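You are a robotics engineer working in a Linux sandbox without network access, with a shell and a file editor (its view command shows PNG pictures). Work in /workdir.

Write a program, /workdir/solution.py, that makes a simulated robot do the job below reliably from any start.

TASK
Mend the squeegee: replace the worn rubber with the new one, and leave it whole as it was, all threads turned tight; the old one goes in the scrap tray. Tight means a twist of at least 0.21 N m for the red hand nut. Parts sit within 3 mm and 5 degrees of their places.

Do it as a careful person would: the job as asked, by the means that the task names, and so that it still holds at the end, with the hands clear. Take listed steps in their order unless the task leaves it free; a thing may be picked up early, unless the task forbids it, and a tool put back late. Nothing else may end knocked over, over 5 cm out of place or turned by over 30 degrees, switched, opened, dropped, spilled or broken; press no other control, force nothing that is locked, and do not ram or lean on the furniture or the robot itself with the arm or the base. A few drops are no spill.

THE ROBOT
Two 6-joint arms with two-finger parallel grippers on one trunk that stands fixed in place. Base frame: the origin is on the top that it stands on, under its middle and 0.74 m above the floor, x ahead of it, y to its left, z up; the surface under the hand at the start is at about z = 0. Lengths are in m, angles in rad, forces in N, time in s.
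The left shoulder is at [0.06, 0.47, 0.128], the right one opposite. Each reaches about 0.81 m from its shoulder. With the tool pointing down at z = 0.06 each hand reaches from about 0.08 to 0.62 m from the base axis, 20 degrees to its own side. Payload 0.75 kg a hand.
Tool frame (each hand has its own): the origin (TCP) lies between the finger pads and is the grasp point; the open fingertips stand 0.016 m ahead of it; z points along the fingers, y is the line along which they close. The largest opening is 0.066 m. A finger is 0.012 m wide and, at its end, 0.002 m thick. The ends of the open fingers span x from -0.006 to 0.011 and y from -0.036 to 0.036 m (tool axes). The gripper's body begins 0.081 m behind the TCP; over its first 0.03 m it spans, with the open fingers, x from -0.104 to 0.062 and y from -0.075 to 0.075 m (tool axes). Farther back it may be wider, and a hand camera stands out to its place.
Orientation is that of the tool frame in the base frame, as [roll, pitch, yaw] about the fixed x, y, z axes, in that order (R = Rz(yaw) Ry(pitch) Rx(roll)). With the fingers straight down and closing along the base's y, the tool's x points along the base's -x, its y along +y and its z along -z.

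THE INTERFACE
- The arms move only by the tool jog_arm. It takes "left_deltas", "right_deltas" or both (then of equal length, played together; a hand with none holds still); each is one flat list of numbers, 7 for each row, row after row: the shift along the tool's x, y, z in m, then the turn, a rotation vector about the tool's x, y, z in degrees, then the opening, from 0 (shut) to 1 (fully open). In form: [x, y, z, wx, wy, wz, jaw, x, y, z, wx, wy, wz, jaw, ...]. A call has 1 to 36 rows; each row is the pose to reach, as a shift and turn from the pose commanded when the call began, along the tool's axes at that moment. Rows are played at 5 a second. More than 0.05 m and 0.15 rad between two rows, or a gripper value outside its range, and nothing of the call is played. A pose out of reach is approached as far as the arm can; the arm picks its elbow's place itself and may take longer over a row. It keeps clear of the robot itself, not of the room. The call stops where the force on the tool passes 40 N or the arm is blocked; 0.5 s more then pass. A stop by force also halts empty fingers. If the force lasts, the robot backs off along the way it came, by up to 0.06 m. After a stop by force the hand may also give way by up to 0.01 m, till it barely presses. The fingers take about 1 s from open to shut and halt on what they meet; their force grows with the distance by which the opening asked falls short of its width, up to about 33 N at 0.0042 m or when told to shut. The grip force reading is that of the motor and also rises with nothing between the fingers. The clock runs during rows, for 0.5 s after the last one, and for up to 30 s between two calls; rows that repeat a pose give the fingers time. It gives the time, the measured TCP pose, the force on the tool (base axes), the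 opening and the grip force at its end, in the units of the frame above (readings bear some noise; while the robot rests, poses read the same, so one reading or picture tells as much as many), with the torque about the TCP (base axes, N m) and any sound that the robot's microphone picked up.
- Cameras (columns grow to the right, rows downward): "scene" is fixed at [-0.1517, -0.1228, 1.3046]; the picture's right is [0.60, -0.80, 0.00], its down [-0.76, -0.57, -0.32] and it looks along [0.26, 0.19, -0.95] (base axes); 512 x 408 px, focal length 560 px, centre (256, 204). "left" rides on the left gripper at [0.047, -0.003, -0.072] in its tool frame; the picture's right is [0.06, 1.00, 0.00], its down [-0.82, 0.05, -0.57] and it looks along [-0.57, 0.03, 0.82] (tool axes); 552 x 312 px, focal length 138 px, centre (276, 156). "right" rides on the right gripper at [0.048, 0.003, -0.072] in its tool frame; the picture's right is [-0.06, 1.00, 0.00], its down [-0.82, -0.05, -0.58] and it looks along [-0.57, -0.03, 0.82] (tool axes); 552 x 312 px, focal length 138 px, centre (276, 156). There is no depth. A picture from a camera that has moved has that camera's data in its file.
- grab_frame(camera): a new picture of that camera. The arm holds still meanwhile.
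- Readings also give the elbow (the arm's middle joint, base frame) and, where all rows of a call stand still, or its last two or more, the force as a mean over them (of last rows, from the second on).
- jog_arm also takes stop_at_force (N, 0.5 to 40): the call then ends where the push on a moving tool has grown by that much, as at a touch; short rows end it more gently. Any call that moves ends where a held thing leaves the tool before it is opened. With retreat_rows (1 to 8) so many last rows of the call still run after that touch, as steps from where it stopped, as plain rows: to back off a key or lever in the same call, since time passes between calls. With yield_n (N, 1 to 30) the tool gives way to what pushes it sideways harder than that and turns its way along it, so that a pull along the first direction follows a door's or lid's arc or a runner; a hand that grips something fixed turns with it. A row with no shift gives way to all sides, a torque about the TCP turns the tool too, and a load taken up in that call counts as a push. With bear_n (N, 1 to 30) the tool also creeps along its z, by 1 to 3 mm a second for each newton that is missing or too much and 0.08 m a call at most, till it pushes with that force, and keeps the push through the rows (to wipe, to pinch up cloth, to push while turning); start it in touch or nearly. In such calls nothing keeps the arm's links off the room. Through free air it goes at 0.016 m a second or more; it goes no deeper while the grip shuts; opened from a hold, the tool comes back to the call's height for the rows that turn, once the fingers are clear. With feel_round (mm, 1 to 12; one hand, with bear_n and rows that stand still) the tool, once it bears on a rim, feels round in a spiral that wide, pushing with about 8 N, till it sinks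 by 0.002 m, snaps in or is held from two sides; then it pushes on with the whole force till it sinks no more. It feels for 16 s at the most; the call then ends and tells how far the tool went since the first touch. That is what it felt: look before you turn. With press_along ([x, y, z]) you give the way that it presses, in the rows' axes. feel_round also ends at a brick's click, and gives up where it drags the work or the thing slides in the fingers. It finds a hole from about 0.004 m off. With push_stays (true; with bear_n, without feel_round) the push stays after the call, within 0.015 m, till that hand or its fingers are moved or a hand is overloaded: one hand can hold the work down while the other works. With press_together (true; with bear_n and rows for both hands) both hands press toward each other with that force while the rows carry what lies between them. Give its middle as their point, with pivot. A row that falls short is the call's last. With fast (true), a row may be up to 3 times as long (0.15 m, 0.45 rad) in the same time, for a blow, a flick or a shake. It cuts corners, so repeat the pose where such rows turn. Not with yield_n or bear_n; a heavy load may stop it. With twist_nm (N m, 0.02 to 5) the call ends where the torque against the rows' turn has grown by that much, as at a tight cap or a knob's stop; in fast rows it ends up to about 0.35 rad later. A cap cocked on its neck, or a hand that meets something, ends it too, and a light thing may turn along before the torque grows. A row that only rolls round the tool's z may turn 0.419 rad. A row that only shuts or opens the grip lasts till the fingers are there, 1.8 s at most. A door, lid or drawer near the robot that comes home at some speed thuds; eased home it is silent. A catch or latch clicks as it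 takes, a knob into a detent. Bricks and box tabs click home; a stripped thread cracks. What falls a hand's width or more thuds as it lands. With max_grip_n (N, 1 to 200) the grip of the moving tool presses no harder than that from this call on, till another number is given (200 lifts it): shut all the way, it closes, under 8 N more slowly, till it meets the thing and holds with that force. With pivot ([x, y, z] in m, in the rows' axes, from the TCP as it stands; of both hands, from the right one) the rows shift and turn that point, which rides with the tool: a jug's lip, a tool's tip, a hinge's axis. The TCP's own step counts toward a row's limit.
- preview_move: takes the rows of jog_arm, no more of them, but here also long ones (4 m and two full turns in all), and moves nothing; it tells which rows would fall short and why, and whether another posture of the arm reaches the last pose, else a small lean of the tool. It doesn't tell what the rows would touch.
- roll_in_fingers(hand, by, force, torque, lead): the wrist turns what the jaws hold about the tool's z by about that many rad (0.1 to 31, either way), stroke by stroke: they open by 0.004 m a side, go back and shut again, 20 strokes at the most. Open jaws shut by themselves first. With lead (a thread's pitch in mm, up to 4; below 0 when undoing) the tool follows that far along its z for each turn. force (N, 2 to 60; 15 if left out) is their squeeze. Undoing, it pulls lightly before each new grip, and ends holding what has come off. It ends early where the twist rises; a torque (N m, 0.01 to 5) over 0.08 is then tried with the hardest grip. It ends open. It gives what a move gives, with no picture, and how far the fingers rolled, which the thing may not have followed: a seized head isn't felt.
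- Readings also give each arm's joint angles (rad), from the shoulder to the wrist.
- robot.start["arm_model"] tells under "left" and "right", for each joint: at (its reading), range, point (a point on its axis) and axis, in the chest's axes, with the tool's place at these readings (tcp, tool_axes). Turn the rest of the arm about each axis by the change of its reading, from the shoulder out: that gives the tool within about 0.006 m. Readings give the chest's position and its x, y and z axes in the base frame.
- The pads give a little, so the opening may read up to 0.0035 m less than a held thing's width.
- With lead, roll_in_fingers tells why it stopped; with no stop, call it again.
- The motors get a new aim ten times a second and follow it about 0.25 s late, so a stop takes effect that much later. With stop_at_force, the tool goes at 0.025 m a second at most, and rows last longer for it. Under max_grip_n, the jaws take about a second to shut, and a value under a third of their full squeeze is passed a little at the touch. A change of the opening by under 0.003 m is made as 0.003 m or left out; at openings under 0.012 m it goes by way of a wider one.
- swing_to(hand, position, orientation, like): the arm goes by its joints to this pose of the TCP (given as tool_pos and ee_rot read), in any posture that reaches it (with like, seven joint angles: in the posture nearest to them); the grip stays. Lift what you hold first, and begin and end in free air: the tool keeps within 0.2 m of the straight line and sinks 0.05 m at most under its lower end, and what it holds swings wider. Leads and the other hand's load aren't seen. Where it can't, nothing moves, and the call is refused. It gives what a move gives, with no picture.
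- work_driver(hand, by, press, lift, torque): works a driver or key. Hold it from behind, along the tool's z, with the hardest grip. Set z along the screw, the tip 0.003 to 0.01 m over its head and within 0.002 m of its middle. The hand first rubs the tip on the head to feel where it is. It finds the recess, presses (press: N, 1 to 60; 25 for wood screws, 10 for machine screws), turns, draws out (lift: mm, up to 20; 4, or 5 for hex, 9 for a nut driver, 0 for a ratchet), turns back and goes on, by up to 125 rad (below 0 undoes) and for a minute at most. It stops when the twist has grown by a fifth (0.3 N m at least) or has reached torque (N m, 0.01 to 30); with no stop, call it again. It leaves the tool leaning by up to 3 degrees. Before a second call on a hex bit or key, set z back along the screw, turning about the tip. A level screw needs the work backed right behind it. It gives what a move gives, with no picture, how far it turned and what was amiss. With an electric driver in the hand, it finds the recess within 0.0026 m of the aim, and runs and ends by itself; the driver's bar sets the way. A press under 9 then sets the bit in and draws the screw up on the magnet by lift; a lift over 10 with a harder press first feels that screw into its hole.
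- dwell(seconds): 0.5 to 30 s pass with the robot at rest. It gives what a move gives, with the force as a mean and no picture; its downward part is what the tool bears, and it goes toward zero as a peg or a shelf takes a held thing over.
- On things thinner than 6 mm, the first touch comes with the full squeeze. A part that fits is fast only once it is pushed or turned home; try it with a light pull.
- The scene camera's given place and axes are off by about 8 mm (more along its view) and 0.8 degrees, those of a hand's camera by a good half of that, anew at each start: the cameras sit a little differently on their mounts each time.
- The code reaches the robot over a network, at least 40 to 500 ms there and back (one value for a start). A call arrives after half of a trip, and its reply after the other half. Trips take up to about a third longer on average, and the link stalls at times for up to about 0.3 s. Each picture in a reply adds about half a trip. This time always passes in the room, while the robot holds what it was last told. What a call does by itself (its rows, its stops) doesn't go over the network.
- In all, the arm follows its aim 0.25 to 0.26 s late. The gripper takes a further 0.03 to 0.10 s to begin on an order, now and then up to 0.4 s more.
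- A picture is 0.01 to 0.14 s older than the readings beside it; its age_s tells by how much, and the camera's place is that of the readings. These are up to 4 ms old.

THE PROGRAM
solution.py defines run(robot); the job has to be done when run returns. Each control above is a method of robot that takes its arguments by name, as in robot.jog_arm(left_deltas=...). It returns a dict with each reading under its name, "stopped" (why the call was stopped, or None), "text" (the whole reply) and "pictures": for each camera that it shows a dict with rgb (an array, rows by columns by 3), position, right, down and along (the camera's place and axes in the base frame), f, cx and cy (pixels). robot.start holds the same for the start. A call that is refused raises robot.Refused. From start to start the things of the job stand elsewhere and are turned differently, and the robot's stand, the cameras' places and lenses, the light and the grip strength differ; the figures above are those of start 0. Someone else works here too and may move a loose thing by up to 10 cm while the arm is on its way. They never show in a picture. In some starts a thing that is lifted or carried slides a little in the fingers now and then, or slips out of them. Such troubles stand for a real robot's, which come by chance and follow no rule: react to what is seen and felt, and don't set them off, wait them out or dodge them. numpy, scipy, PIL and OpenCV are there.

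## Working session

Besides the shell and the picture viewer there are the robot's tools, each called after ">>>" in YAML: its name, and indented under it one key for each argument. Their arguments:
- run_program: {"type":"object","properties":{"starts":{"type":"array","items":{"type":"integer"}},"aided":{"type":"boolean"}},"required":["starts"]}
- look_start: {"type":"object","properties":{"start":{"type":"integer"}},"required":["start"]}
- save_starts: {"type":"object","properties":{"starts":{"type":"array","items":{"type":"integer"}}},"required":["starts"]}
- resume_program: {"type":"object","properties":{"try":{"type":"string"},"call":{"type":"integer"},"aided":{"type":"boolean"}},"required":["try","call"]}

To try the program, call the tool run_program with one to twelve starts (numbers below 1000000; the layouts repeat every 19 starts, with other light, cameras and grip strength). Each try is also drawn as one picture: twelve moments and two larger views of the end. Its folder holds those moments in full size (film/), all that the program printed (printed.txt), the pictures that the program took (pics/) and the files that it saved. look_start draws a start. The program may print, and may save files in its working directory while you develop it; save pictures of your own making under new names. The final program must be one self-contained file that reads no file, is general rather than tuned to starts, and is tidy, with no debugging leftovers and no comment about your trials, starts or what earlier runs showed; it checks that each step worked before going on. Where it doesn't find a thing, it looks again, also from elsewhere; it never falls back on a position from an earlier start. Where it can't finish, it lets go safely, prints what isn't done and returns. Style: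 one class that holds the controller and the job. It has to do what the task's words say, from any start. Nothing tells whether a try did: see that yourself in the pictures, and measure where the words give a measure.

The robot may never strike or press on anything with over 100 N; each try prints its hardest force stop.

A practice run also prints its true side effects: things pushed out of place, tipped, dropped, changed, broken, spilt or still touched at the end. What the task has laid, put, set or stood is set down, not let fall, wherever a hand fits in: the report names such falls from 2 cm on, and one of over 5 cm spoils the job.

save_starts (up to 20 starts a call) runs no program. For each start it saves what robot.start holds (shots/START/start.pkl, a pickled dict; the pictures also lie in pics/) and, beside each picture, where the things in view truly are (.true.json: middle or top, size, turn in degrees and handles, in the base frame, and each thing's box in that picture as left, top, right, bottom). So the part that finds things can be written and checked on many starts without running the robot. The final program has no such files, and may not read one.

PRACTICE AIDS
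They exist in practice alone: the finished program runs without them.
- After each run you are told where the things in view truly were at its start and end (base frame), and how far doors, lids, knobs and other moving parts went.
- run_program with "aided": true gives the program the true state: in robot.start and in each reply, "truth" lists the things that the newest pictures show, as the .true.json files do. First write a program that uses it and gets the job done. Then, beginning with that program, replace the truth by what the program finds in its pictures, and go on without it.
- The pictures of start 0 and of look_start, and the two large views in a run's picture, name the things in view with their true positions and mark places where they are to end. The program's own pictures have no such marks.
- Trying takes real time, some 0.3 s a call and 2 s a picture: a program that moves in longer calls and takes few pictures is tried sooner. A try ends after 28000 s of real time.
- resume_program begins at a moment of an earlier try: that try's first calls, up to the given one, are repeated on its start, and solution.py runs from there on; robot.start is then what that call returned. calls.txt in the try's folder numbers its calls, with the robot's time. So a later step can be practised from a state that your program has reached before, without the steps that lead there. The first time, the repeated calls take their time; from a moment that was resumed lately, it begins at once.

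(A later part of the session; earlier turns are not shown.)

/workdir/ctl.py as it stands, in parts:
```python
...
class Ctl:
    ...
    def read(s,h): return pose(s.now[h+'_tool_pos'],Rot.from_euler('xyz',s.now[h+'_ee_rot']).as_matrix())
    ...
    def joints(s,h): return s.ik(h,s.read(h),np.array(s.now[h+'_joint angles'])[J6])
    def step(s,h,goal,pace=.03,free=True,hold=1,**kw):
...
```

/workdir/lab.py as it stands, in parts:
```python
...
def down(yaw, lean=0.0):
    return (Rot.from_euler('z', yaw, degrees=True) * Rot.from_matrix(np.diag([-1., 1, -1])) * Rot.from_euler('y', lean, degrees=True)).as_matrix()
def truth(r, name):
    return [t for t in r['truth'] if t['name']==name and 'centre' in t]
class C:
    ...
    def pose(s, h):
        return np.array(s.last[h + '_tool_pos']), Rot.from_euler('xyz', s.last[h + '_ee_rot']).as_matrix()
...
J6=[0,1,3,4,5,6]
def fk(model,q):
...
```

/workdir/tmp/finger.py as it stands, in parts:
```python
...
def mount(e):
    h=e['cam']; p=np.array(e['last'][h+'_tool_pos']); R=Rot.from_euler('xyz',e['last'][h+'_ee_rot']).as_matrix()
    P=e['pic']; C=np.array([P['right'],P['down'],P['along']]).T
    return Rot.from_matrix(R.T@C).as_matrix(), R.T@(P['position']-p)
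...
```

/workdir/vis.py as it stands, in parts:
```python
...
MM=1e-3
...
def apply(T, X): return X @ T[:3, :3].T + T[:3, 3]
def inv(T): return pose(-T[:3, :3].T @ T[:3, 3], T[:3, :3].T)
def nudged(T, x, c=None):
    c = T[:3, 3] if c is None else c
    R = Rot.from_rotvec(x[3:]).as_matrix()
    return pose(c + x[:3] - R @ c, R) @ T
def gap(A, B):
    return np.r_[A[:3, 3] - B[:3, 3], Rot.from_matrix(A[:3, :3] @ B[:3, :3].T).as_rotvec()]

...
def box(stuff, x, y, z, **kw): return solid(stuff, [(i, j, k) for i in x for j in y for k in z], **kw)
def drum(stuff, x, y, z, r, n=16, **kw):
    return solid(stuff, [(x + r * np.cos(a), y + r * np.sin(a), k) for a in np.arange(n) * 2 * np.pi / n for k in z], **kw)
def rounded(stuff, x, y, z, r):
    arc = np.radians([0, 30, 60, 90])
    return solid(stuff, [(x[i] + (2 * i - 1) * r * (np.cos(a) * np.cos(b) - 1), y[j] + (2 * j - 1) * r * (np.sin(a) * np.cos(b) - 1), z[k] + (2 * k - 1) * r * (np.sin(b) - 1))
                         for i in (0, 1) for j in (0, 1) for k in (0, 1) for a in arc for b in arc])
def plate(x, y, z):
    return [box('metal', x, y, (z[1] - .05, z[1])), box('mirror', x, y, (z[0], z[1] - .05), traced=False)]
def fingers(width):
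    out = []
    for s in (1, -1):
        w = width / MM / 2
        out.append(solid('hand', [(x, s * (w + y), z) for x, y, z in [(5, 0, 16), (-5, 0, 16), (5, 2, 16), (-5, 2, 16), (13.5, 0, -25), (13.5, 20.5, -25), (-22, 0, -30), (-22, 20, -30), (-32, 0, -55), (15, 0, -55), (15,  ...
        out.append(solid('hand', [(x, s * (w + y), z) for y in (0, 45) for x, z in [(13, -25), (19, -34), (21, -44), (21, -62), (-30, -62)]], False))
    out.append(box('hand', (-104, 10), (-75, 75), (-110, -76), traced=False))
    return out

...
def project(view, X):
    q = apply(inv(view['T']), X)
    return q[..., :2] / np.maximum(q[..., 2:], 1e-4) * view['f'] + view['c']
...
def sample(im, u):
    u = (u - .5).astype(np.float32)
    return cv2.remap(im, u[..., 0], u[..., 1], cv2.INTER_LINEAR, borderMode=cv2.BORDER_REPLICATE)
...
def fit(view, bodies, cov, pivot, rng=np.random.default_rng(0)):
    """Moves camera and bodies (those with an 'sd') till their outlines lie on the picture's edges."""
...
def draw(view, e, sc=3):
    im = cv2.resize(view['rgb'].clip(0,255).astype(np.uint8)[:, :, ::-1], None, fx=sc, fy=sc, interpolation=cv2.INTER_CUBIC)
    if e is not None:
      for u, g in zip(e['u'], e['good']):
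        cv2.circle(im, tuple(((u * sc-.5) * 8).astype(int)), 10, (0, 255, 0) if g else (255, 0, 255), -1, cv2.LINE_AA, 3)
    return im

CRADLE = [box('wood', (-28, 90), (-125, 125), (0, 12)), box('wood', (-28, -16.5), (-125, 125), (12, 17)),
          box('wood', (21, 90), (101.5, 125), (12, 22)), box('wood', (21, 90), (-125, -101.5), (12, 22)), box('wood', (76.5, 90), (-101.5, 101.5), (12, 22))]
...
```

```bash
cd /workdir; cat > tmp/dyn2.py <<'EOF'
import sys; sys.path.insert(0,'/workdir')
from lab import *
D=pickle.load(open('runs/006_start4/dyn.pkl','rb'))
for h in ('left','right'):
    E=[d for d in D if d['h']==h]
    Q=[]
    for d in E:
        l=d['l']; q=np.array(l['joint angles'])[J6]; p,R,J=fk(d['M'],q)
        g=np.r_[np.array(l['tool_pos'])-p,Rot.from_matrix(Rot.from_euler('xyz',l['ee_rot']).as_matrix()@R.T).as_rotvec()]
        Q.append(q+np.linalg.solve(J,g))
    Q=np.array(Q)*1000; dQ=np.diff(Q,axis=0,prepend=Q[:1])
    for j in range(6):
        m=np.array([d['j']==j for d in E]); print(h,j,' '.join('%.1f'%x for x in dQ[m,j]))
    for j in range(6):
        st=np.linspace(1.2,4,2000); a=abs(np.exp(2j*np.pi*Q[:,j,None]/st).mean(0)); print('   quant',j,st[a.argmax()].round(3),a.max().round(2),end=';')
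    print()
    m=np.array([d['j']==4 for d in E]); print(dQ[m][7:20].round(1).T)
EOF
python3 tmp/dyn2.py
```

```text
left 0 0.0 1.0 5.0 4.5 4.3 3.6 4.2 -0.2 -0.1 0.1 -3.2 -3.3 -4.7 -5.7 -4.1 -4.6 -3.3 -5.3 -3.4 -2.6 -4.9 -0.3 -0.9 0.4 7.0 2.7 2.1 6.1
left 1 -0.1 7.1 3.1 0.2 5.6 2.7 2.9 0.2 0.6 0.8 -0.3 -1.4 1.1 -0.6 -2.5 -6.0 -3.9 -3.5 -6.2 -4.6 -1.6 -0.8 0.6 -0.3 -0.7 0.0 -0.8 1.7
left 2 1.3 -0.9 7.3 4.0 9.8 -0.2 1.1 -1.6 0.7 -0.6 -5.4 -3.5 -2.5 -2.8 -3.8 -0.1 -9.7 1.5 -7.6 -6.5 -4.4 0.1 0.9 6.6 1.3 4.1 6.0 1.4
left 3 -0.0 1.5 6.6 3.6 7.7 0.4 7.2 0.0 -6.4 -0.8 -8.8 1.1 -8.8 -0.0 -10.5 1.8 -0.0 -9.6 -5.2 0.8 -10.1 0.0 1.9 5.4 11.1 -0.0 0.0 9.0
left 4 8.2 -0.7 1.9 4.8 1.4 10.9 -1.9 -0.3 0.0 -0.8 -9.1 0.0 0.5 -13.7 2.5 -2.4 -15.0 -0.5 -4.3 0.2 0.3 0.5 -3.0 7.0 0.3 2.9 6.0 0.4
left 5 -0.4 0.1 3.2 3.6 1.9 3.0 5.5 0.1 -1.0 1.1 -0.7 -3.6 -2.0 -12.0 0.0 -4.0 -4.9 -3.2 -6.3 -2.1 -0.1 -3.9 0.1 1.6 0.0 0.0 12.0 0.0
   quant 0 4.0 0.54;   quant 1 3.302 0.23;   quant 2 1.662 0.17;   quant 3 3.808 0.22;   quant 4 2.134 0.17;   quant 5 4.0 0.42;
[[  0.1  -0.1  -0.3   0.5   0.    0.1   0.1   0.2  -0.4   0.6  -0.1  -0.3   0.1]
 [ -0.5   0.5   0.6  -0.9   0.    0.3  -1.6   1.1  -0.9  -0.1  -0.3   1.3   0.4]
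 [  0.8  -0.6  -1.6   0.8   0.   -0.8   3.1  -1.7   1.5   2.8   0.8  -3.5  -0.6]
 [  0.   -0.    0.8   1.6   0.    0.    1.8  -0.8   0.8  -3.6  -0.    2.7   0. ]
 [ -0.3   0.   -0.8  -9.1   0.    0.5 -13.7   2.5  -2.4 -15.   -0.5  -4.3   0.2]
 [  0.1  -0.1  -0.4   0.4   0.    0.1  -0.    0.3  -0.5   1.1  -0.1  -0.6   0.1]]
right 0 0.0 4.9 9.0 1.5 2.8 6.3 5.8 -0.0 -0.2 -3.3 -7.3 -2.2 -3.4 -5.6 -1.3 -4.6 -4.8 -6.9 -1.5 -5.1 -5.8 -0.3 0.3 5.3 1.5 5.4 4.7 4.8
right 1 0.6 5.2 -0.1 2.6 10.7 -0.2 10.2 1.0 -0.6 -0.0 -9.1 -3.1 0.4 -7.7 -1.2 -6.7 -0.6 -7.6 -0.2 -5.7 0.0 -0.8 -0.7 -0.4 0.6 0.1 4.9 3.2
right 2 0.3 0.7 3.5 8.1 1.3 4.6 7.2 0.5 -0.2 -3.9 -0.4 -4.1 -3.8 -5.0 -6.5 -2.9 -3.4 -6.0 -4.4 -0.7 -6.8 -1.2 0.2 -0.2 2.7 7.8 5.5 3.2
right 3 12.0 0.0 3.6 4.1 -0.1 4.0 10.4 0.0 -0.0 -11.8 -0.0 -6.2 0.0 -10.5 -0.0 -6.7 -0.0 -10.4 -1.4 -0.0 -11.1 5.0 -0.0 10.7 1.4 -1.4 8.2 4.5
right 4 3.6 0.3 2.5 7.8 3.3 4.8 4.6 0.0 -8.4 -0.0 -6.3 0.0 -5.3 -0.8 -8.9 -0.3 -8.5 -0.3 -6.5 0.0 -6.1 0.0 2.2 4.4 -0.0 10.7 3.0 0.0
right 5 3.1 0.0 -0.3 10.6 0.2 15.7 0.1 -1.6 -0.2 -5.0 0.0 -5.2 -7.1 0.2 -7.9 0.0 0.2 -3.5 -2.0 -17.9 2.1 0.0 -0.2 5.7 0.0 -0.2 9.8 2.2
   quant 0 3.772 0.25;   quant 1 3.923 0.37;   quant 2 3.753 0.28;   quant 3 3.894 0.44;   quant 4 3.655 0.24;   quant 5 2.001 0.15;
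[[ 0.   0.8  0.  -0.3  0.  -0.7  0.6 -0.8 -0.3  0.7  0.   0.   0. ]
 [-0.  -0.9 -0.5  1.5  0.  -1.1 -0.5  1.2  0.3  0.1  0.1 -1.1  0. ]
 [ 0.   0.   0.5 -0.2  0.  -0.   0.5 -0.9  0.  -0.8  0.2  0.5  0. ]
 [ 0.   0.   0.   0.3  0.   0.2 -0.9  0.8 -0.   0.  -0.  -0.5  0. ]
 [ 0.  -8.4 -0.  -6.3  0.  -5.3 -0.8 -8.9 -0.3 -8.5 -0.3 -6.5  0. ]
 [ 0.   0.7  0.  -0.4  0.  -0.8  0.9 -1.  -0.3  0.8  0.  -1.7  0. ]]
```

```bash
cd /workdir; cat > solution.py <<'EOF'
import sys; sys.path.insert(0,'/workdir')
from ctl import *
from lab import down
def run(robot):
    c = Ctl(robot); rng=np.random.default_rng(0)
    for h,s in (('left',1),('right',-1)): c.step(h,pose([0.3,0.4*s,0.27],down(0)))
    h='left'
    c.step(h,pose([0.25,0.05,0.14],down(-90)))
    def send(dqs,**kw):
        q=c.joints(h); C=inv(c.fk(h,q)[0]); rows=[]
        for dq in dqs:
            D=C@c.fk(h,q+dq)[0]; rows+=[*D[:3,3],*Rot.from_matrix(D[:3,:3]).as_rotvec(degrees=True),1]
        c.now=robot.jog_arm(left_deltas=[float(x) for x in rows],**kw)
    for j in (4,2,0):
      for var in 'abc':
        e=np.eye(6)[j]; send([e*-.02]*2); send([e*.02]*2); out=[]; out2=[]
        for k in range(12):
            p=c.read(h)[:3,3]; J=c.fk(h,c.joints(h))[1][:3,j]; q0=c.now['left_joint angles'][J6[j]]
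            d=e*.0015; r=np.eye(6)[5]*.08
            send({'a':[d,d],'b':[d+r,d,d],'c':[d-e*.006,d,d]}[var])
            out.append(round(float((c.read(h)[:3,3]-p)@J/(J@J)*1000),1)); out2.append(round((c.now['left_joint angles'][J6[j]]-q0)*1000))
        print(j,var,out,out2)
EOF
```

```text
(no output)
```

>>> run_program:
  starts: [4]

```text
start 4: the program ran to its end; ended at 153 s after 129 calls; force stops 0; side effects: none; picture: runs/008_start4/film.png
truly, at the start (base frame, m): new rubber middle [0.144, -0.197, 0.005], turned 130.0 degrees; clamp bar middle [0.28, 0.0, 0.035], turned -90.0 degrees; red hand nut middle [0.28, 0.055, 0.049], turned -90.0 degrees; red hand nut middle [0.28, -0.055, 0.049], turned -90.0 degrees; worn rubber middle [0.268, 0.0, 0.025], turned -90.0 degrees; scrap tray top [0.313, 0.307, 0.004], turned -65.0 degrees; squeegee handle middle [0.31, 0.0, 0.032], turned -90.0 degrees; scrap tray middle [0.313, 0.307, 0.015], turned -65.0 degrees; leaflet middle [0.613, 0.049, 0.133], turned -99.0 degrees
truly, at the end (base frame, m): new rubber middle [0.144, -0.197, 0.005], turned 130.0 degrees; clamp bar middle [0.28, 0.0, 0.035], turned -90.0 degrees; red hand nut middle [0.28, 0.055, 0.049], turned -90.0 degrees; red hand nut middle [0.28, -0.055, 0.049], turned -90.0 degrees; worn rubber middle [0.268, 0.0, 0.025], turned -90.0 degrees; scrap tray top [0.313, 0.307, 0.004], turned -65.0 degrees; squeegee handle middle [0.31, 0.0, 0.032], turned -90.0 degrees; scrap tray middle [0.313, 0.307, 0.015], turned -65.0 degrees; leaflet middle [0.613, 0.049, 0.133], turned -99.0 degrees
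4 a [3.4, 0.0, 1.8, 1.1, 0.0, 2.0, 0.0, 0.0, 0.0, 11.3, -0.6, -0.5] [4, 0, 3, 2, 0, 2, 0, 0, 0, 12, 0, 2]
4 b [0.5, 2.2, 6.7, 2.0, 1.8, -1.8, 1.6, 0.9, 0.7, 3.5, 0.5, 0.4] [0, 2, 8, 4, 2, -2, 2, 1, 0, 2, 2, 0]
4 c [8.6, 1.1, 0.9, -0.5, -0.0, 5.7, 0.9, 1.6, 1.0, 0.4, 2.0, 0.0] [7, 2, 1, 0, 0, 6, 0, 1, 2, 0, 2, 0]
2 a [0.2, -0.0, 5.2, 1.2, 0.2, 0.1, 2.5, 4.2, 0.2, 0.2, -0.2, 4.9] [0, 0, 6, 0, 1, 0, 4, 0, 0, 2, 0, 5]
2 b [5.5, 0.7, 1.1, 0.7, 0.9, 0.2, -0.2, 5.1, 0.3, 1.5, 5.4, 0.5] [5, 0, 0, 0, 0, 2, 0, 5, 0, 2, 4, 0]
2 c [0.4, 1.0, 0.1, 0.4, 2.4, 1.6, -0.0, 4.9, 1.8, -0.1, 1.1, 1.1] [1, 0, 0, 0, 4, 0, 0, 5, 2, 0, 2, 1]
0 a [0.2, 1.1, 1.8, 2.0, 1.3, 1.8, 0.1, 2.4, 0.3, 4.7, 0.4, 0.6] [0, 2, 2, 2, 1, 2, 0, 4, 0, 5, 0, 0]
0 b [1.3, 2.8, 3.5, 0.0, 1.5, -0.7, 2.4, 1.0, 2.3, 1.0, 2.9, 1.4] [2, 1, 2, 2, 2, 1, 0, 2, 2, 0, 3, 2]
0 c [0.8, 1.9, 2.8, 0.9, 2.4, 1.0, 1.5, 2.8, 1.7, 1.1, 1.1, 1.2] [2, 2, 2, 1, 2, 2, 2, 1, 2, 2, 2, 0]
```

```bash
cd /workdir; cat > tmp/t4.py <<'EOF'
import sys; sys.path.insert(0,'/workdir')
from vis import *
from lab import fk,J6
import pickle
np.set_printoptions(suppress=True,linewidth=200,precision=1)
F=pickle.load(open('tmp/fits2.pkl','rb')); F=[f for f in F if f['e']['good'].mean()>.8]
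keys=sorted({(f['d'],f['h']) for f in F})
for mode in ('joints','joints+shift'):
  for k in keys:
    A=[];b=[]
    for f in F:
        if (f['d'],f['h'])!=k: continue
        J=fk(f['model'][k[1]],np.array(f['l'][k[1]+'_joint angles'])[J6])[2]
        R=f['tool'][:3,:3]
        M=np.c_[J,np.r_[R[:,:2],np.zeros((3,2))],np.r_[np.zeros((3,2)),R[:,:2]]]
        if mode!='joints': M=np.c_[M,np.eye(6)[:,:3]]
        W=np.array([1,1,1,.2,.2,.2]); A.append(M*W[:,None]); b.append(gap(f['true'],f['tool'])*W)
    A=np.vstack(A); b=np.concatenate(b); pr=np.diag(.0004/np.array([.05]*6+[.01]*2+[.01]*2+[.01]*3)[:A.shape[1]])
    x=np.linalg.lstsq(np.vstack([A,pr]),np.r_[b,np.zeros(len(pr))],rcond=None)[0]; r=(A@x-b).reshape(-1,6)
    print(k[0][-1],k[1][0],'dq',x[:6]*1000,'tool',x[6:10]*1000,x[10:]*1000,'res',np.sqrt((r**2).mean(0))*1000)
EOF
python3 tmp/t4.py
```

```text
0 l dq [ 33.    4.8 -13.1 -65.8 -18.9   9.9] tool [ 3.1 -0.4  4.1  1.3] [] res [0.7 0.4 0.4 0.4 0.6 0.4]
0 r dq [-20.2  17.4 -24.1  31.   48.8  28.8] tool [ 4.7  0.3  0.  -2.7] [] res [0.3 1.4 1.  0.5 0.8 0.5]
1 l dq [-26.2   2.4 -12.3  39.1  42.9 -53.5] tool [ 4.1  0.4  1.7 -0.6] [] res [0.8 0.7 0.4 0.3 0.6 0.7]
1 r dq [-6.   1.4 -8.5 17.7  5.5 99.4] tool [ 4.2  0.8 -0.3 -3.3] [] res [0.4 0.4 0.5 0.5 0.5 0.3]
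2 l dq [ 16.6  11.3 -13.3 -50.1   7.8  13.8] tool [ 3.4 -0.1  3.1  2.4] [] res [0.3 0.3 0.4 0.5 0.7 0.2]
2 r dq [ 20.5  11.1 -20.  -31.1  -5.6 -23.8] tool [ 4.3  1.3 -0.1 -6.2] [] res [0.7 1.3 1.1 0.9 0.9 0.4]
3 l dq [-26.4  -0.7 -13.   62.   22.8 -35.6] tool [ 4.   0.1  2.4 -2.1] [] res [0.6 0.3 0.7 0.4 0.8 0.5]
3 r dq [-24.3  -0.6 -11.6  47.7  25.3 -11.3] tool [ 3.8  0.  -2.2 -0.8] [] res [0.9 0.4 0.5 0.4 0.3 0.3]
4 l dq [ 11.3  17.8 -32.3 -46.3  27.7 -13.9] tool [ 3.7 -0.4  1.3  2.3] [] res [0.4 0.9 0.5 0.4 0.8 0.4]
4 r dq [ -3.7  11.7 -24.1  -7.6  31.3  30.5] tool [ 3.8  0.4 -2.8  1.9] [] res [0.4 0.7 0.4 0.5 0.6 0.2]
5 l dq [  0.9   9.3 -22.8 -15.9  18.9  -6.4] tool [ 3.9 -0.2  4.2 -0.6] [] res [0.4 1.1 0.5 0.6 0.9 0.6]
5 r dq [  3.6 -12.9  12.9  27.5 -30.8 108.2] tool [ 3.8  0.9 -1.   1.4] [] res [0.3 0.6 1.2 0.5 0.7 0.2]
6 l dq [  6.1  13.2 -20.1 -33.6  25.1  33.1] tool [ 3.8 -0.   3.2  2.1] [] res [0.3 0.4 0.2 0.3 0.7 0.3]
6 r dq [  7.3  -0.1  -8.   -2.3 -15.   13.9] tool [ 3.9  0.8 -1.9  1.5] [] res [0.5 0.8 0.7 0.4 0.7 0.8]
7 l dq [-10.8   5.5 -18.6  28.3  19.    1.1] tool [ 4.2 -0.4  3.8 -1.6] [] res [0.7 0.5 0.6 0.3 0.4 0.6]
7 r dq [  0.5  11.3 -15.4 -21.8  21.9 -87.6] tool [3.6 0.  1.1 1.6] [] res [0.2 0.6 0.2 0.5 0.7 0.3]
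0 l dq [ 22.8   7.2 -13.3 -66.3 -21.3  -0.2] tool [ 3.2 -0.   4.3  1.4] [-3.9 -1.4  0.8] res [0.5 0.3 0.4 0.4 0.6 0.4]
0 r dq [-18.6  26.3  -4.4  31.1  21.7  30.3] tool [ 4.5 -0.3 -0.1 -3.8] [ 0.1 -1.1 10.3] res [0.5 0.4 0.6 0.5 0.7 0.5]
1 l dq [-12.5   5.6  -5.4  39.6  33.3 -39.8] tool [ 3.8  0.1  1.4 -1. ] [6.5 2.8 3.7] res [0.3 0.3 0.3 0.3 0.6 0.7]
1 r dq [ -7.1  11.9 -11.   17.8  -3.1  98.3] tool [ 4.   0.7 -0.2 -2.9] [-1.6 -2.3  3.6] res [0.3 0.3 0.1 0.5 0.5 0.3]
2 l dq [ 15.7  15.5  -8.1 -50.1  -1.7  12.9] tool [3.3 0.1 3.1 2.5] [-0.7  0.2  3.2] res [0.3 0.2 0.2 0.5 0.7 0.3]
2 r dq [  7.5  26.2  -4.4 -31.3 -34.3 -36.8] tool [ 4.4  0.  -0.3 -7.4] [-7.9  0.8 12.5] res [0.4 0.5 0.5 0.9 0.8 0.4]
3 l dq [-22.3   7.2 -15.6  62.2  16.8 -31.5] tool [ 3.8 -0.1  2.2 -1.7] [1.3 2.7 3.1] res [0.4 0.4 0.5 0.4 0.8 0.5]
3 r dq [-13.2   8.4 -16.3  48.3  20.4  -0.3] tool [ 3.4  0.4 -1.7 -0.5] [ 3.4 -4.4  2.3] res [0.4 0.4 0.4 0.3 0.3 0.3]
4 l dq [ 12.4  13.8  -9.7 -46.3  10.8 -12.8] tool [3.8 0.  1.4 1.2] [ 1.2 -1.9  4.9] res [0.2 0.3 0.4 0.3 0.8 0.4]
4 r dq [  1.6  12.5 -10.4  -7.4  17.6  35.9] tool [ 3.7  0.2 -2.7  1.3] [ 2.4 -0.6  4.5] res [0.2 0.2 0.3 0.5 0.6 0.2]
5 l dq [  4.9   7.7  -7.8 -15.7   8.6  -2.5] tool [ 4.1  0.2  4.5 -2.7] [ 2.3 -0.6  3.8] res [0.3 0.6 0.4 0.6 0.8 0.7]
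5 r dq [ -8.4  10.6  -6.2  27.4 -36.6  96.3] tool [ 3.4  0.4 -1.   2.3] [-8.1 -3.2  3.6] res [0.2 0.3 0.3 0.5 0.7 0.2]
6 l dq [  8.3  13.4 -11.4 -33.5  16.4  35.3] tool [3.8 0.  3.2 2. ] [ 1.  -0.1  2.6] res [0.2 0.2 0.1 0.3 0.7 0.3]
6 r dq [ -0.9   7.2  -0.7  -2.5 -28.5   5.7] tool [ 4.   0.2 -2.1  0.7] [-4.6  1.   6. ] res [0.2 0.6 0.5 0.4 0.7 0.8]
7 l dq [ -6.4  12.8 -12.6  28.5   6.5   5.5] tool [ 4.1 -0.2  3.8 -2.2] [1.4 2.1 5.6] res [0.4 0.4 0.4 0.3 0.3 0.6]
7 r dq [  2.4  12.2  -2.3 -21.7   8.1 -85.7] tool [ 3.6 -0.2  1.1  1.5] [1.  0.4 4.2] res [0.2 0.3 0.2 0.5 0.7 0.3]
```

```bash
cd /workdir; python3 - <<'EOF'
s=open('vis.py').read()
i=s.index('CRADLE = [')
s=s[:i]+'''CRADLE = [box('wood', (-28.2, 89.8), (-125, 125), (0.5, 12)), box('wood', (-28.2, -16.4), (-125, 125), (0.5, 17)),
          box('wood', (20.2, 89.8), (101.2, 125), (12, 23.2)), box('wood', (20.2, 89.8), (-125, -101.2), (12, 23.2)), box('wood', (76.5, 89.8), (-101.2, 101.2), (12, 23.2))]
HANDLE = plate((-15, 75), (-100, 100), (12, 20)) + [rounded('blue', (42.9, 74.8), (-100, 100), (20, 36.1), 5), drum('mirror', 0, 55, (20, 52), 3), drum('mirror', 0, -55, (20, 52), 3)]
WORN = [box('worn', (-37, 13), (-100, 100), (0, 9))]
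NEW = [box('green', (-37, 13), (-100, 100), (0, 9))] + [drum('hole', 0, y, (0, 9.05), 4.5) for y in (-55, 55)]
BAR = plate((-15, 15), (-100, 100), (0, 12)) + [drum('hole', 0, y, (0, 12.05), 4.5) for y in (-55, 55)]
NUT = [drum('red', 0, 0, (6, 16), 14.7, 24), drum('brass', 0, 0, (0, 16.05), 7.5)]
TRAY = [box('tray', (-55, 55), (-125, 125), (0, 30))]
'''
s=s.replace("[(x, s * (w + y), z) for x, y, z in","[(x + 3.85, s * (w + y), z - 3.7) for x, y, z in").replace("[(x, s * (w + y), z) for y in (0, 45)","[(x + 3.85, s * (w + y), z - 3.7) for y in (0, 45)")
open('vis.py','w').write(s)
EOF
cat > core.py <<'EOF'
import pickle
from vis import *
np.set_printoptions(suppress=True,linewidth=200,precision=1)
HANDS={'left':1,'right':-1}
J6=[0,1,3,4,5,6]
SLACK=np.array([3.5,9,6,2.5,1.5,5])*1e-3
DEG=np.pi/180
TIPLINES=np.array([[[8.7,2.05,12.3],[17,20.1,-28.7]],[[8.7,0,12.3],[-1,.1,12.3]],[[-1,.1,12.3],[-17.95,4.83,-33.7]]])*MM
def down(yaw, lean=0.0):
    return (Rot.from_euler('z', yaw) * Rot.from_matrix(np.diag([-1., 1, -1])) * Rot.from_euler('y', lean)).as_matrix()
def flat(x,y,z=0,yaw=0): return pose([x,y,z],Rot.from_euler('z',yaw).as_matrix())
def lifted(T,dz): return pose([0,0,dz])@T
def sd(xy,yaw,z=0,tilt=0): return np.array([xy*MM,xy*MM,z*MM,tilt*DEG,tilt*DEG,yaw*DEG])
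def show(g): return '%s %s'%((g[:3]*1000).round(1),np.degrees(g[3:]).round(1))
class Core:
    def __init__(s, robot):
        s.robot=robot; s.now=robot.start; s.model=robot.start['arm_model']; s.chest=np.array(robot.start['chest position'])
        s.jaw={h:1. for h in HANDS}
        s.wind={h:np.zeros(6) for h in HANDS}; s.slack={h:SLACK.copy() for h in HANDS}; s.way={h:np.zeros(6) for h in HANDS}
        s.things={}; s.mount={}; s.log=[]
        s.state=np.zeros(33); s.anchor=np.array([.25,0,0])
        one=np.r_[np.array([15,10,10,40,25,55])*1e-3,[.003]*3,[.0007]*3,[.004]*3]
        s.P=np.diag(np.r_[one,one,1e-4,1e-4,1e-4]**2); s.seen={}
    def read(s,h): return pose(s.now[h+'_tool_pos'],Rot.from_euler('xyz',s.now[h+'_ee_rot']).as_matrix())
    def fk(s,h,q):
        m=s.model[h]; T=pose(s.chest); axes=[]; points=[]
        for a,j in zip(q,J6):
            axes.append(T[:3,:3]@m['axis'][j]); points.append(apply(T,np.array(m['point'][j])))
            T=nudged(T,np.r_[0,0,0,axes[-1]*(a-m['at'][j])],points[-1])
        T=T@pose(m['tcp'],Rot.from_matrix(np.array(m['tool_axes']).T).as_matrix())
        return T,np.c_[np.cross(axes,T[:3,3]-np.array(points)),axes].T
    def ik(s,h,T,q):
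        for _ in range(30):
            F,J=s.fk(h,q); d=gap(T,F)
            if abs(d).max()<2e-6: return q
            dq=np.linalg.solve(J.T@J+1e-7*np.eye(6),J.T@d); q=q+dq*min(1,.4/abs(dq).max())
        return None
    def joints(s,h): return s.ik(h,s.read(h),np.array(s.now[h+'_joint angles'])[J6])
    def errmap(s,h,q):
        T,J=s.fk(h,q); H=np.zeros((6,33)); k=0 if h=='left' else 15
        H[:,k:k+15]=np.c_[J,np.eye(6)[:,:3],np.eye(6)]
        H[:2,30:32]=np.eye(2); H[:3,32]=np.cross([0,0,1],T[:3,3]-s.anchor); H[5,32]=1
        return H
    def learn(s,H,x,C):
        S=H@s.P@H.T; K=s.P@H.T@np.linalg.inv(S); s.state+=K@x; s.P+=K@(C-S)@K.T
    def tool(s,h): return nudged(s.read(h),s.errmap(h,s.joints(h))@s.state)
    def aim(s,h,T,q):
        for _ in range(2):
            x=s.errmap(h,q)@s.state; q=s.ik(h,nudged(T,-x),q)
            if q is None: return None
        return q
    def step(s,h,goal,pace=.03,free=True,hold=1,gain=1,**kw):
        q0=q=s.joints(h); T0=s.tool(h); d=gap(goal,T0)*gain
        n=int(max(1,np.ceil(np.linalg.norm(d[:3])/pace),np.ceil(np.linalg.norm(d[3:])/.12)))
        w=s.wind[h].copy(); f=s.slack[h]; C=inv(s.fk(h,q0+w)[0]); aims=[]
        for i in range(1,n+1):
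            q1=s.aim(h,nudged(T0,d*i/n),q); dq=q1-q; q=q1
            way=np.sign(dq)*(abs(dq)>np.array([5,5,5,10,10,15])*1e-4)
            w=np.where(way!=0,way*np.maximum(f,way*w),w)
            aims.append(q+w)
        rows=[]
        for a in aims+[aims[-1]]*hold:
            D=C@s.fk(h,a)[0]; rows+=[*D[:3,3],*Rot.from_matrix(D[:3,:3]).as_rotvec(degrees=True),s.jaw[h]]
        s.now=s.robot.jog_arm(**{h+'_deltas':[float(x) for x in rows]},**kw)
        q=s.joints(h); w=aims[-1]-q
        moved=(way*(q-q0)>1.5e-3)|(abs(dq)>.01)
        if s.now['stopped']: print('STOP',s.now['stopped']); w=np.zeros(6)
        elif free:
            back=moved&(way*s.way[h]<0)&(n==1)
            f[back]=np.clip(f+.15*(way*w-f),.6*SLACK,1.8*SLACK)[back]
            w=np.where(moved,way*f,np.clip(w,-2.5*f,2.5*f)); s.way[h]=np.where(moved,way,s.way[h])
        s.wind[h]=w
        return gap(goal,s.tool(h))
    def go(s,h,goal,tol=.001,tries=6,**kw):
        for k in range(tries):
            e=s.step(h,goal,gain=1 if k==0 else .7,**kw)
            if np.linalg.norm(e[:3])<tol and np.linalg.norm(e[3:])<tol*15: break
        return e
    def grip(s,h,width,**kw):
        s.jaw[h]=float(np.clip(width/.0659,0,1))
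        s.now=s.robot.jog_arm(**{h+'_deltas':[0,0,0,0,0,0,s.jaw[h]]*3},**kw)
        return s.now[h+'_width']
    def picture(s,h):
        p=s.robot.grab_frame(camera=h); s.truth=p.get('truth'); return p['pictures'][h]
    def calibrate(s,h,pics):
        P=pics[-1]; grey=np.max([p['rgb'].mean(2) for p in pics],0).astype(np.float32)
        M0=inv(s.read(h))@pose(P['position'],Rot.from_matrix(np.array([P['right'],P['down'],P['along']]).T).as_matrix())
        X,D,side=[],[],[]
        for sg in (1,-1):
            for k,(a,b) in enumerate((TIPLINES+[0,s.now[h+'_width']/2,0])*[1,sg,1]):
                t=np.linspace(.3,.7,3) if k==1 else np.linspace(.12,.92,14)
                X.append(a+np.outer(t,b-a)); D+=[b-a]*len(t); side+=[sg*(-1 if k else 1)]*len(t)
        X,D=np.vstack(X),np.array(D)
        def at(x,X=X): return project(dict(T=nudged(M0,x),f=P['f'],c=np.array([P['cx'],P['cy']])),X)
        t=at(np.zeros(6),X+D*1e-3)-at(np.zeros(6)); n=np.c_[t[:,1],-t[:,0]]/np.linalg.norm(t,axis=1)[:,None]*np.array(side)[:,None]
        grid=np.mgrid[-14:15:2,-10:11:2,-14:15:2].reshape(3,-1).T*MM
        u=at(np.zeros(6),X-grid[:,None]); soft=cv2.GaussianBlur(grey,(0,0),1.5)
        x=np.r_[grid[(sample(soft,u+3*n)-sample(soft,u-3*n)).sum(1).argmax()],0,0,0]
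        from scipy.optimize import least_squares
        for reach in (6,3,2):
            o=np.arange(-reach-1,reach+1.01,.25); line=sample(grey,at(x)[:,None]+o[None,:,None]*n[:,None])
            rise=line[:,8:]-line[:,:-8]; w=np.clip(rise-.5*rise.max(1)[:,None],0,None)+1e-9
            m=at(x)+n*(w@o[4:-4]/w.sum(1))[:,None]; ok=rise.max(1)>30
            r=least_squares(lambda x:np.r_[((at(x)-m)*n).sum(1)*ok/.3,x/np.array([.006]*3+[.006]*3)],x,loss='soft_l1',x_scale=1e-3); x=r.x
        s.mount[h]=nudged(M0,x); print('mount',h,show(x),ok.mean(),np.median(abs(r.fun))*.3)
    def place(s,name):
        t=s.things[name]; return s.tool(t['hand'])@t['T'] if t.get('hand') else t['T']
    def look(s,h,tag='',**loose):
        P=s.picture(h); k=9 if h=='left' else 24
        far=np.linalg.norm(gap(s.read(h),s.seen.get(h,s.read(h)))*[1,1,1,.05,.05,.05]); s.seen[h]=s.read(h)
        keep=np.exp(-.1-far/.08); i=np.arange(k,k+6)
        s.state[i]*=keep; s.P[i]*=keep; s.P[:,i]*=keep; s.P[i,i]+=(1-keep**2)*np.array([.0009]*3+[.004]*3)**2
        tool=s.tool(h); H=s.errmap(h,s.joints(h))
        v=dict(T=tool@s.mount[h],f=P['f'],c=np.array([P['cx'],P['cy']]),rgb=P['rgb'].astype(np.float32))
        names=list(s.things)
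        B=[dict(T=s.place(n),solids=t['solids'],sd=loose.get(n,t['sd']),held=t.get('hand')==h) for n,t in s.things.items()]
        B.append(dict(T=tool,solids=fingers(s.now[h+'_width']),held=True))
        rec=dict(h=h,tag=tag,v0=dict(v,rgb=P['rgb']),B0=[dict(b,solids=n) for b,n in zip(B,names+[s.now[h+'_width']])],cov=H@s.P@H.T,truth=s.truth,mount=s.mount[h],now={k:v for k,v in s.now.items() if k.startswith(h)})
        e=fit(v,B,H@s.P@H.T,tool[:3,3]); s.log.append(rec)
        cv2.imwrite('v%03d_%s.png'%(len(s.log),tag),draw(v,e,2))
        if e is None: print('look: nothing'); return
        s.learn(H,e['x'][:6],e['cov'][:6,:6]); txt=''
        for k,(n,b) in enumerate(zip(names,B)):
            t=s.things[n]; m=e['who']==k
            if m.sum()>8:
                t['T']=inv(s.tool(h))@b['T'] if b['held'] else b['T']
                txt+=' %s %d/%d'%(n,e['good'][m].sum(),m.sum())
        rec['after']={n:s.place(n) for n in names}; rec['tool']=s.tool(h)
        print('look',len(s.log),tag,show(e['x'][:6]),txt)
    def save(s):
        pickle.dump(s.log,open('log.pkl','wb'))
        pickle.dump({k:v for k,v in s.__dict__.items() if k not in('robot','log','now')},open('state.pkl','wb'))
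    def load(s,f): s.__dict__.update(pickle.load(open(f,'rb')))
    def tight_prior(s,h):
        H=s.errmap(h,s.joints(h))[:3]; S=H@s.P@H.T
        s.learn(H,np.zeros(3),np.linalg.inv(np.linalg.inv(S)+np.eye(3)/.005**2))
    def tr(s,name):
        for t in s.now.get('truth',[]):
            if t['name']==name and 'centre' in t: print('   truth',name,t['centre'],t['yaw'],t['tilt'])
EOF
cat > solution.py <<'EOF'
import sys; sys.path.insert(0,'/workdir')
from core import *
from lab import truth
def run(robot):
    c = Core(robot)
    try: job(c,robot)
    finally: c.save()
def job(c,robot):
    sq=np.array(truth(robot.start,'squeegee handle')[0]['centre'])-[0.03,0,0.032]; c.anchor=sq
    for h,s in HANDS.items():
        c.tight_prior(h); c.step(h,pose([0.3,0.35*s,0.25],down(0))); c.calibrate(h,[robot.start['pictures'][h],c.picture(h)])
    z=sd(0,0)
    c.things=dict(cradle=dict(T=pose(sq),solids=CRADLE,sd=z),handle=dict(T=pose(sq),solids=HANDLE,sd=sd(.5,.3)),worn=dict(T=pose(sq+[0,0,.02]),solids=WORN,sd=sd(.5,.3)),bar=dict(T=pose(sq+[0,0,.029]),solids=BAR,sd=sd(.5,.3)),
       nut1=dict(T=pose(sq+[0,.055,.041]),solids=NUT,sd=sd(.5,0)),nut2=dict(T=pose(sq+[0,-.055,.041]),solids=NUT,sd=sd(.5,0)))
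    h='left'
    c.step(h,pose(sq+[0,.03,.2],down(0))); c.look(h,'high')
    c.step(h,pose(sq+[0,.055,.12],down(-60*DEG))); c.look(h,'mid')
    # touch the table
    c.step(h,pose(sq+[-.09,.03,.12],down(0))); c.go(h,pose(sq+[-.09,.03,.03],down(0))); c.look(h,'low')
    for k in range(14):
        e=c.step(h,pose(sq+[-.09,.03,.024-.0012*k],down(0)),free=False); print('touch',(c.tool(h)[2,3]*1000).round(1),c.now[h+'_ft_force'],c.wind[h]*1000)
    c.look(h,'touch'); print(c.tool(h)[:3,3]*1000)
    c.step(h,pose(sq+[-.09,.03,.1],down(0)))
    c.grip(h,.048)
    R=down(-60*DEG)
    c.go(h,pose(sq+[0,.055,.085],R)); c.look(h,'over')
    N=c.place('nut1')[:3,3]
    print(show(c.go(h,pose(N+[0,0,.018],R),pace=.01))); c.look(h,'at'); print(show(gap(c.tool(h),pose(N+[0,0,.018],R))))
    for k in range(3):
        c.now=robot.roll_in_fingers(hand=h,by=-12,force=20,lead=-1.5); c.wind[h]*=0
        print([l for l in c.now['text'].split('\n') if not l.startswith(('right','chest'))]); c.tr('red hand nut')
        c.look(h,'rolled',nut1=sd(1,0,5,3)); print(c.place('nut1')[:3,3]*1000,show(gap(c.tool(h),pose(N+[0,0,.018],R))))
        if c.now[h+'_width']<.031: break
EOF
```

```text
(no output)
```

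>>> run_program:
  starts: [0]
  aided: true

```text
start 0: the program ran to its end; ended at 229 s after 44 calls; force stops 0; side effects: sq bar is still touched; picture: runs/009_start0/film.png
truly, at the start (base frame, m): new rubber middle [0.221, -0.138, 0.005], turned -168.0 degrees; clamp bar middle [0.23, 0.1, 0.035], turned -90.0 degrees; red hand nut middle [0.23, 0.155, 0.049], turned -90.0 degrees; red hand nut middle [0.23, 0.045, 0.049], turned -90.0 degrees; worn rubber middle [0.218, 0.1, 0.025], turned -90.0 degrees; scrap tray top [0.238, 0.424, 0.004], turned -93.0 degrees; squeegee handle middle [0.26, 0.1, 0.032], turned -90.0 degrees; scrap tray middle [0.238, 0.424, 0.015], turned -93.0 degrees; leaflet middle [0.571, 0.057, 0.133], turned -86.0 degrees
truly, at the end (base frame, m): new rubber middle [0.221, -0.138, 0.005], turned -168.0 degrees; clamp bar middle [0.229, 0.1, 0.035], turned -89.0 degrees; red hand nut middle [0.229, 0.155, 0.049], turned 7.0 degrees; red hand nut middle [0.229, 0.045, 0.049], turned -90.0 degrees; worn rubber middle [0.217, 0.1, 0.024], turned -90.0 degrees; scrap tray top [0.238, 0.424, 0.004], turned -93.0 degrees; squeegee handle middle [0.259, 0.1, 0.032], turned -90.0 degrees; scrap tray middle [0.238, 0.424, 0.015], turned -93.0 degrees; leaflet middle [0.571, 0.057, 0.133], turned -86.0 degrees; yellow ink tub middle [0.65, -0.49, 0.04], turned -110.0 degrees; blue ink tub middle [0.68, -0.36, 0.04], turned -78.0 degrees
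  7.4]
look 4 touch [-0.9 -0.4  0.5] [ 0.1  0.1 -0. ]  cradle 71/75 handle 34/36 worn 39/39 bar 75/76 nut1 51/57
[140.2 129.4  12.7]
look 5 over [-0.3 -0.  -0.5] [ 0.1  0.1 -0. ]  cradle 101/101 handle 77/107 worn 29/30 bar 13/13 nut1 56/56 nut2 10/10
[-0.1 -0.6  0.4] [-0.  -0.2  0.2]
look 6 at [-0.7 -0.2 -0.4] [ 0.   0.1 -0.1]  cradle 92/102 handle 78/106 worn 29/30 bar 16/16 nut1 62/62 nut2 9/9
[-0.5  0.4 -0.6] [ 0.1  0.2 -0.4]
['t: 120.2', 'left_tool_pos: [0.2262, 0.1593, 0.0533]', 'left_ee_rot: [3.07, 0.021, -1.08]', 'left_ft_force: [-0.4, 0.3, 1.7]', 'left_mean force: [-0.28, -0.43, 2.91]', 'left_moment: [0.08, -0.04, -0.18]', 'left_width: 0.0654', 'left_grasp_force: 0.0', 'left_joint angles: [1.04, 0.152, 0.0, 1.991, 0.082, 1.021, 3.056]', 'left_elbow: [0.113, 0.3798, 0.415]', 'fingers rolled: -1.728', 'strokes: 5']
   truth red hand nut [0.23, 0.155, 0.049] 7.0 0
   truth red hand nut [0.231, 0.045, 0.049] -90.0 0
look 7 rolled [-1.2  0.5  0.1] [-0.1 -0.1 -0.3]  cradle 43/43 handle 70/71 worn 58/59 bar 48/48 nut1 66/66
[230.  155.   41.3] [-2.4 -2.1 -8.7] [  1.1   0.7 174.4]
['t: 195.1', 'left_tool_pos: [0.2281, 0.1598, 0.0445]', 'left_ee_rot: [3.049, 0.028, -1.091]', 'left_ft_force: [1.4, -0.7, 2.4]', 'left_mean force: [1.49, -0.46, 2.8]', 'left_moment: [-0.04, -0.09, -0.12]', 'left_width: 0.0659', 'left_grasp_force: 0.0', 'left_joint angles: [1.023, 0.178, 0.0, 1.993, 0.106, 1.007, 3.016]', 'left_elbow: [0.118, 0.3751, 0.4129]', 'fingers rolled: -0.035', 'strokes: 3']
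   truth red hand nut [0.23, 0.155, 0.049] 7.0 0
   truth red hand nut [0.231, 0.045, 0.049] -89.0 0
look 8 rolled [-0.4  0.2 -0.3] [-0.1  0.  -0.1]  cradle 39/39 handle 63/66 worn 54/56 bar 56/61 nut1 66/66
[230.  155.2  41.3] [ -0.8  -1.2 -18.1] [  3.1   0.9 173.7]
['t: 228.6', 'left_tool_pos: [0.2257, 0.1579, 0.0578]', 'left_ee_rot: [-3.089, -0.106, 2.62]', 'left_ft_force: [-0.1, -1.6, 1.5]', 'left_moment: [-0.01, -0.11, -0.02]', 'left_width: 0.0658', 'left_grasp_force: 0.1', 'left_joint angles: [1.028, 0.175, 0.0, 1.948, 0.11, 1.091, 0.454]', 'left_elbow: [0.1169, 0.375, 0.413]', 'stopped: the force on the tool changed by as much as was asked; the commanded pose is now the measured one', 'fingers rolled: 0.0', 'strokes: 0']
   truth red hand nut [0.229, 0.155, 0.049] 7.0 0
   truth red hand nut [0.229, 0.045, 0.049] -90.0 0
look 9 rolled [ 0.5  0.3 -0.7] [0.1 0.2 0.1]  cradle 50/76 handle 36/63 worn 42/50 bar 38/42 nut1 68/70
[229.6 155.3  41. ] [-1.4 -2.9 -5.5] [ 1.9  3.  27. ]
```

```bash
cd /workdir; head -c 2500 runs/009_start0/printed.txt
```

```text
mount left [  1.3  -0.2 -12.2] [-0.6 -0.1  0.2] 1.0 0.06125412105741415
mount right [-0.9 -3.9  3. ] [-0.3  0.   0.5] 1.0 0.060338578921215524
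look 1 high [ 6.  -5.9 -1.2] [ 0.1 -3.7 -1.7]  cradle 94/94 handle 60/93 worn 56/59 bar 19/19 nut1 31/31 nut2 31/31
look 2 mid [-1.9 -1.1 -1. ] [ 0.4 -0.  -0.2]  cradle 107/107 handle 80/106 worn 28/29 bar 20/20 nut1 31/31 nut2 28/28
look 3 low [-1.6 -1.3 -1.1] [-0.1 -0.  -0.1]  cradle 74/74 handle 38/38 worn 36/36 bar 66/74 nut1 32/35
touch 24.8 [-1.2, -1.3, 4.2] [-8.   9.3  8.6  6.8 -6.4 -7.4]
touch 22.3 [-1.3, -1.9, 3.2] [-9.6  6.3 10.7 10.1 -9.5 -6.7]
touch 21.7 [0.2, -2.1, 2.2] [ -8.2   6.   11.8   7.4 -12.   -5.3]
touch 19.2 [0.8, -2.0, 3.0] [ 4.8 10.4  4.4  0.7  1.1 -0.1]
touch 17.9 [-0.6, 7.8, 0.0] [ 0.9  7.9 -8.   6.7  0.6  1.6]
touch 17.9 [-3.2, 7.5, 0.0] [-7.3  4.1 -2.9 10.5 -6.3 -8.2]
touch 17.0 [2.2, -8.5, -1.9] [ -8.2 -10.9   9.9   8.4  -5.6  -3.6]
touch 15.3 [1.7, -7.8, -3.7] [-8.3 -9.9  7.1  4.4 -1.8  6. ]
touch 13.7 [-2.6, 6.8, 2.1] [-8.1  8.3 -8.4  9.2  0.1 -0.1]
touch 13.6 [-3.0, 6.8, 1.3] [-5.   8.7 -6.4  4.8 -4.3 -0.4]
touch 12.3 [0.4, -1.1, 3.0] [ 0.1  9.2  6.8  7.6 -2.6  0. ]
touch 12.1 [-1.3, 1.5, 6.2] [-5.3 12.6  7.5 13.5 -2.7 -2.5]
touch 12.1 [1.4, -0.6, 14.5] [-3.8 18.  10.1 14.2 -7.6  8. ]
touch 12.1 [-0.2, 6.5, 19.9] [  5.3  26.5  13.3  14.8 -16.    7.4]
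look 4 touch [-0.9 -0.4  0.5] [ 0.1  0.1 -0. ]  cradle 71/75 handle 34/36 worn 39/39 bar 75/76 nut1 51/57
[140.2 129.4  12.7]
look 5 over [-0.3 -0.  -0.5] [ 0.1  0.1 -0. ]  cradle 101/101 handle 77/107 worn 29/30 bar 13/13 nut1 56/56 nut2 10/10
[-0.1 -0.6  0.4] [-0.  -0.2  0.2]
look 6 at [-0.7 -0.2 -0.4] [ 0.   0.1 -0.1]  cradle 92/102 handle 78/106 worn 29/30 bar 16/16 nut1 62/62 nut2 9/9
[-0.5  0.4 -0.6] [ 0.1  0.2 -0.4]
['t: 120.2', 'left_tool_pos: [0.2262, 0.1593, 0.0533]', 'left_ee_rot: [3.07, 0.021, -1.08]', 'left_ft_force: [-0.4, 0.3, 1.7]', 'left_mean force: [-0.28, -0.43, 2.91]', 'left_moment: [0.08, -0.04, -0.18]', 'left_width: 0.0654', 'left_grasp_force: 0.0', 'left_joint angles: [1.04, 0.152, 0.0, 1.991, 0.082, 1.021, 3.056]', 'left_elbow: [0.113, 0.3798, 0.415]', 'fingers rolled: -1.728', 'strokes: 5']
   truth red hand nut [0.23, 0.155, 0.049] 7.0 0
   truth red hand nut [0.231, 0.045, 0.049] -90.0 0
look 7 rolled [-1.2  0.5  0.1] [-0.1 -0.1 -0.3]  cradle 43/43 handle 70/71 worn 58/59 bar 48/48 nut1 66/66
[230.  155.   41.3] [-2.4 -2.1 -8.7] [  1.1   0.7 174.4]
['t: 195.1', 'left_tool_pos: [0.2281, 0.1598, 0.0445]', 'left_e
```

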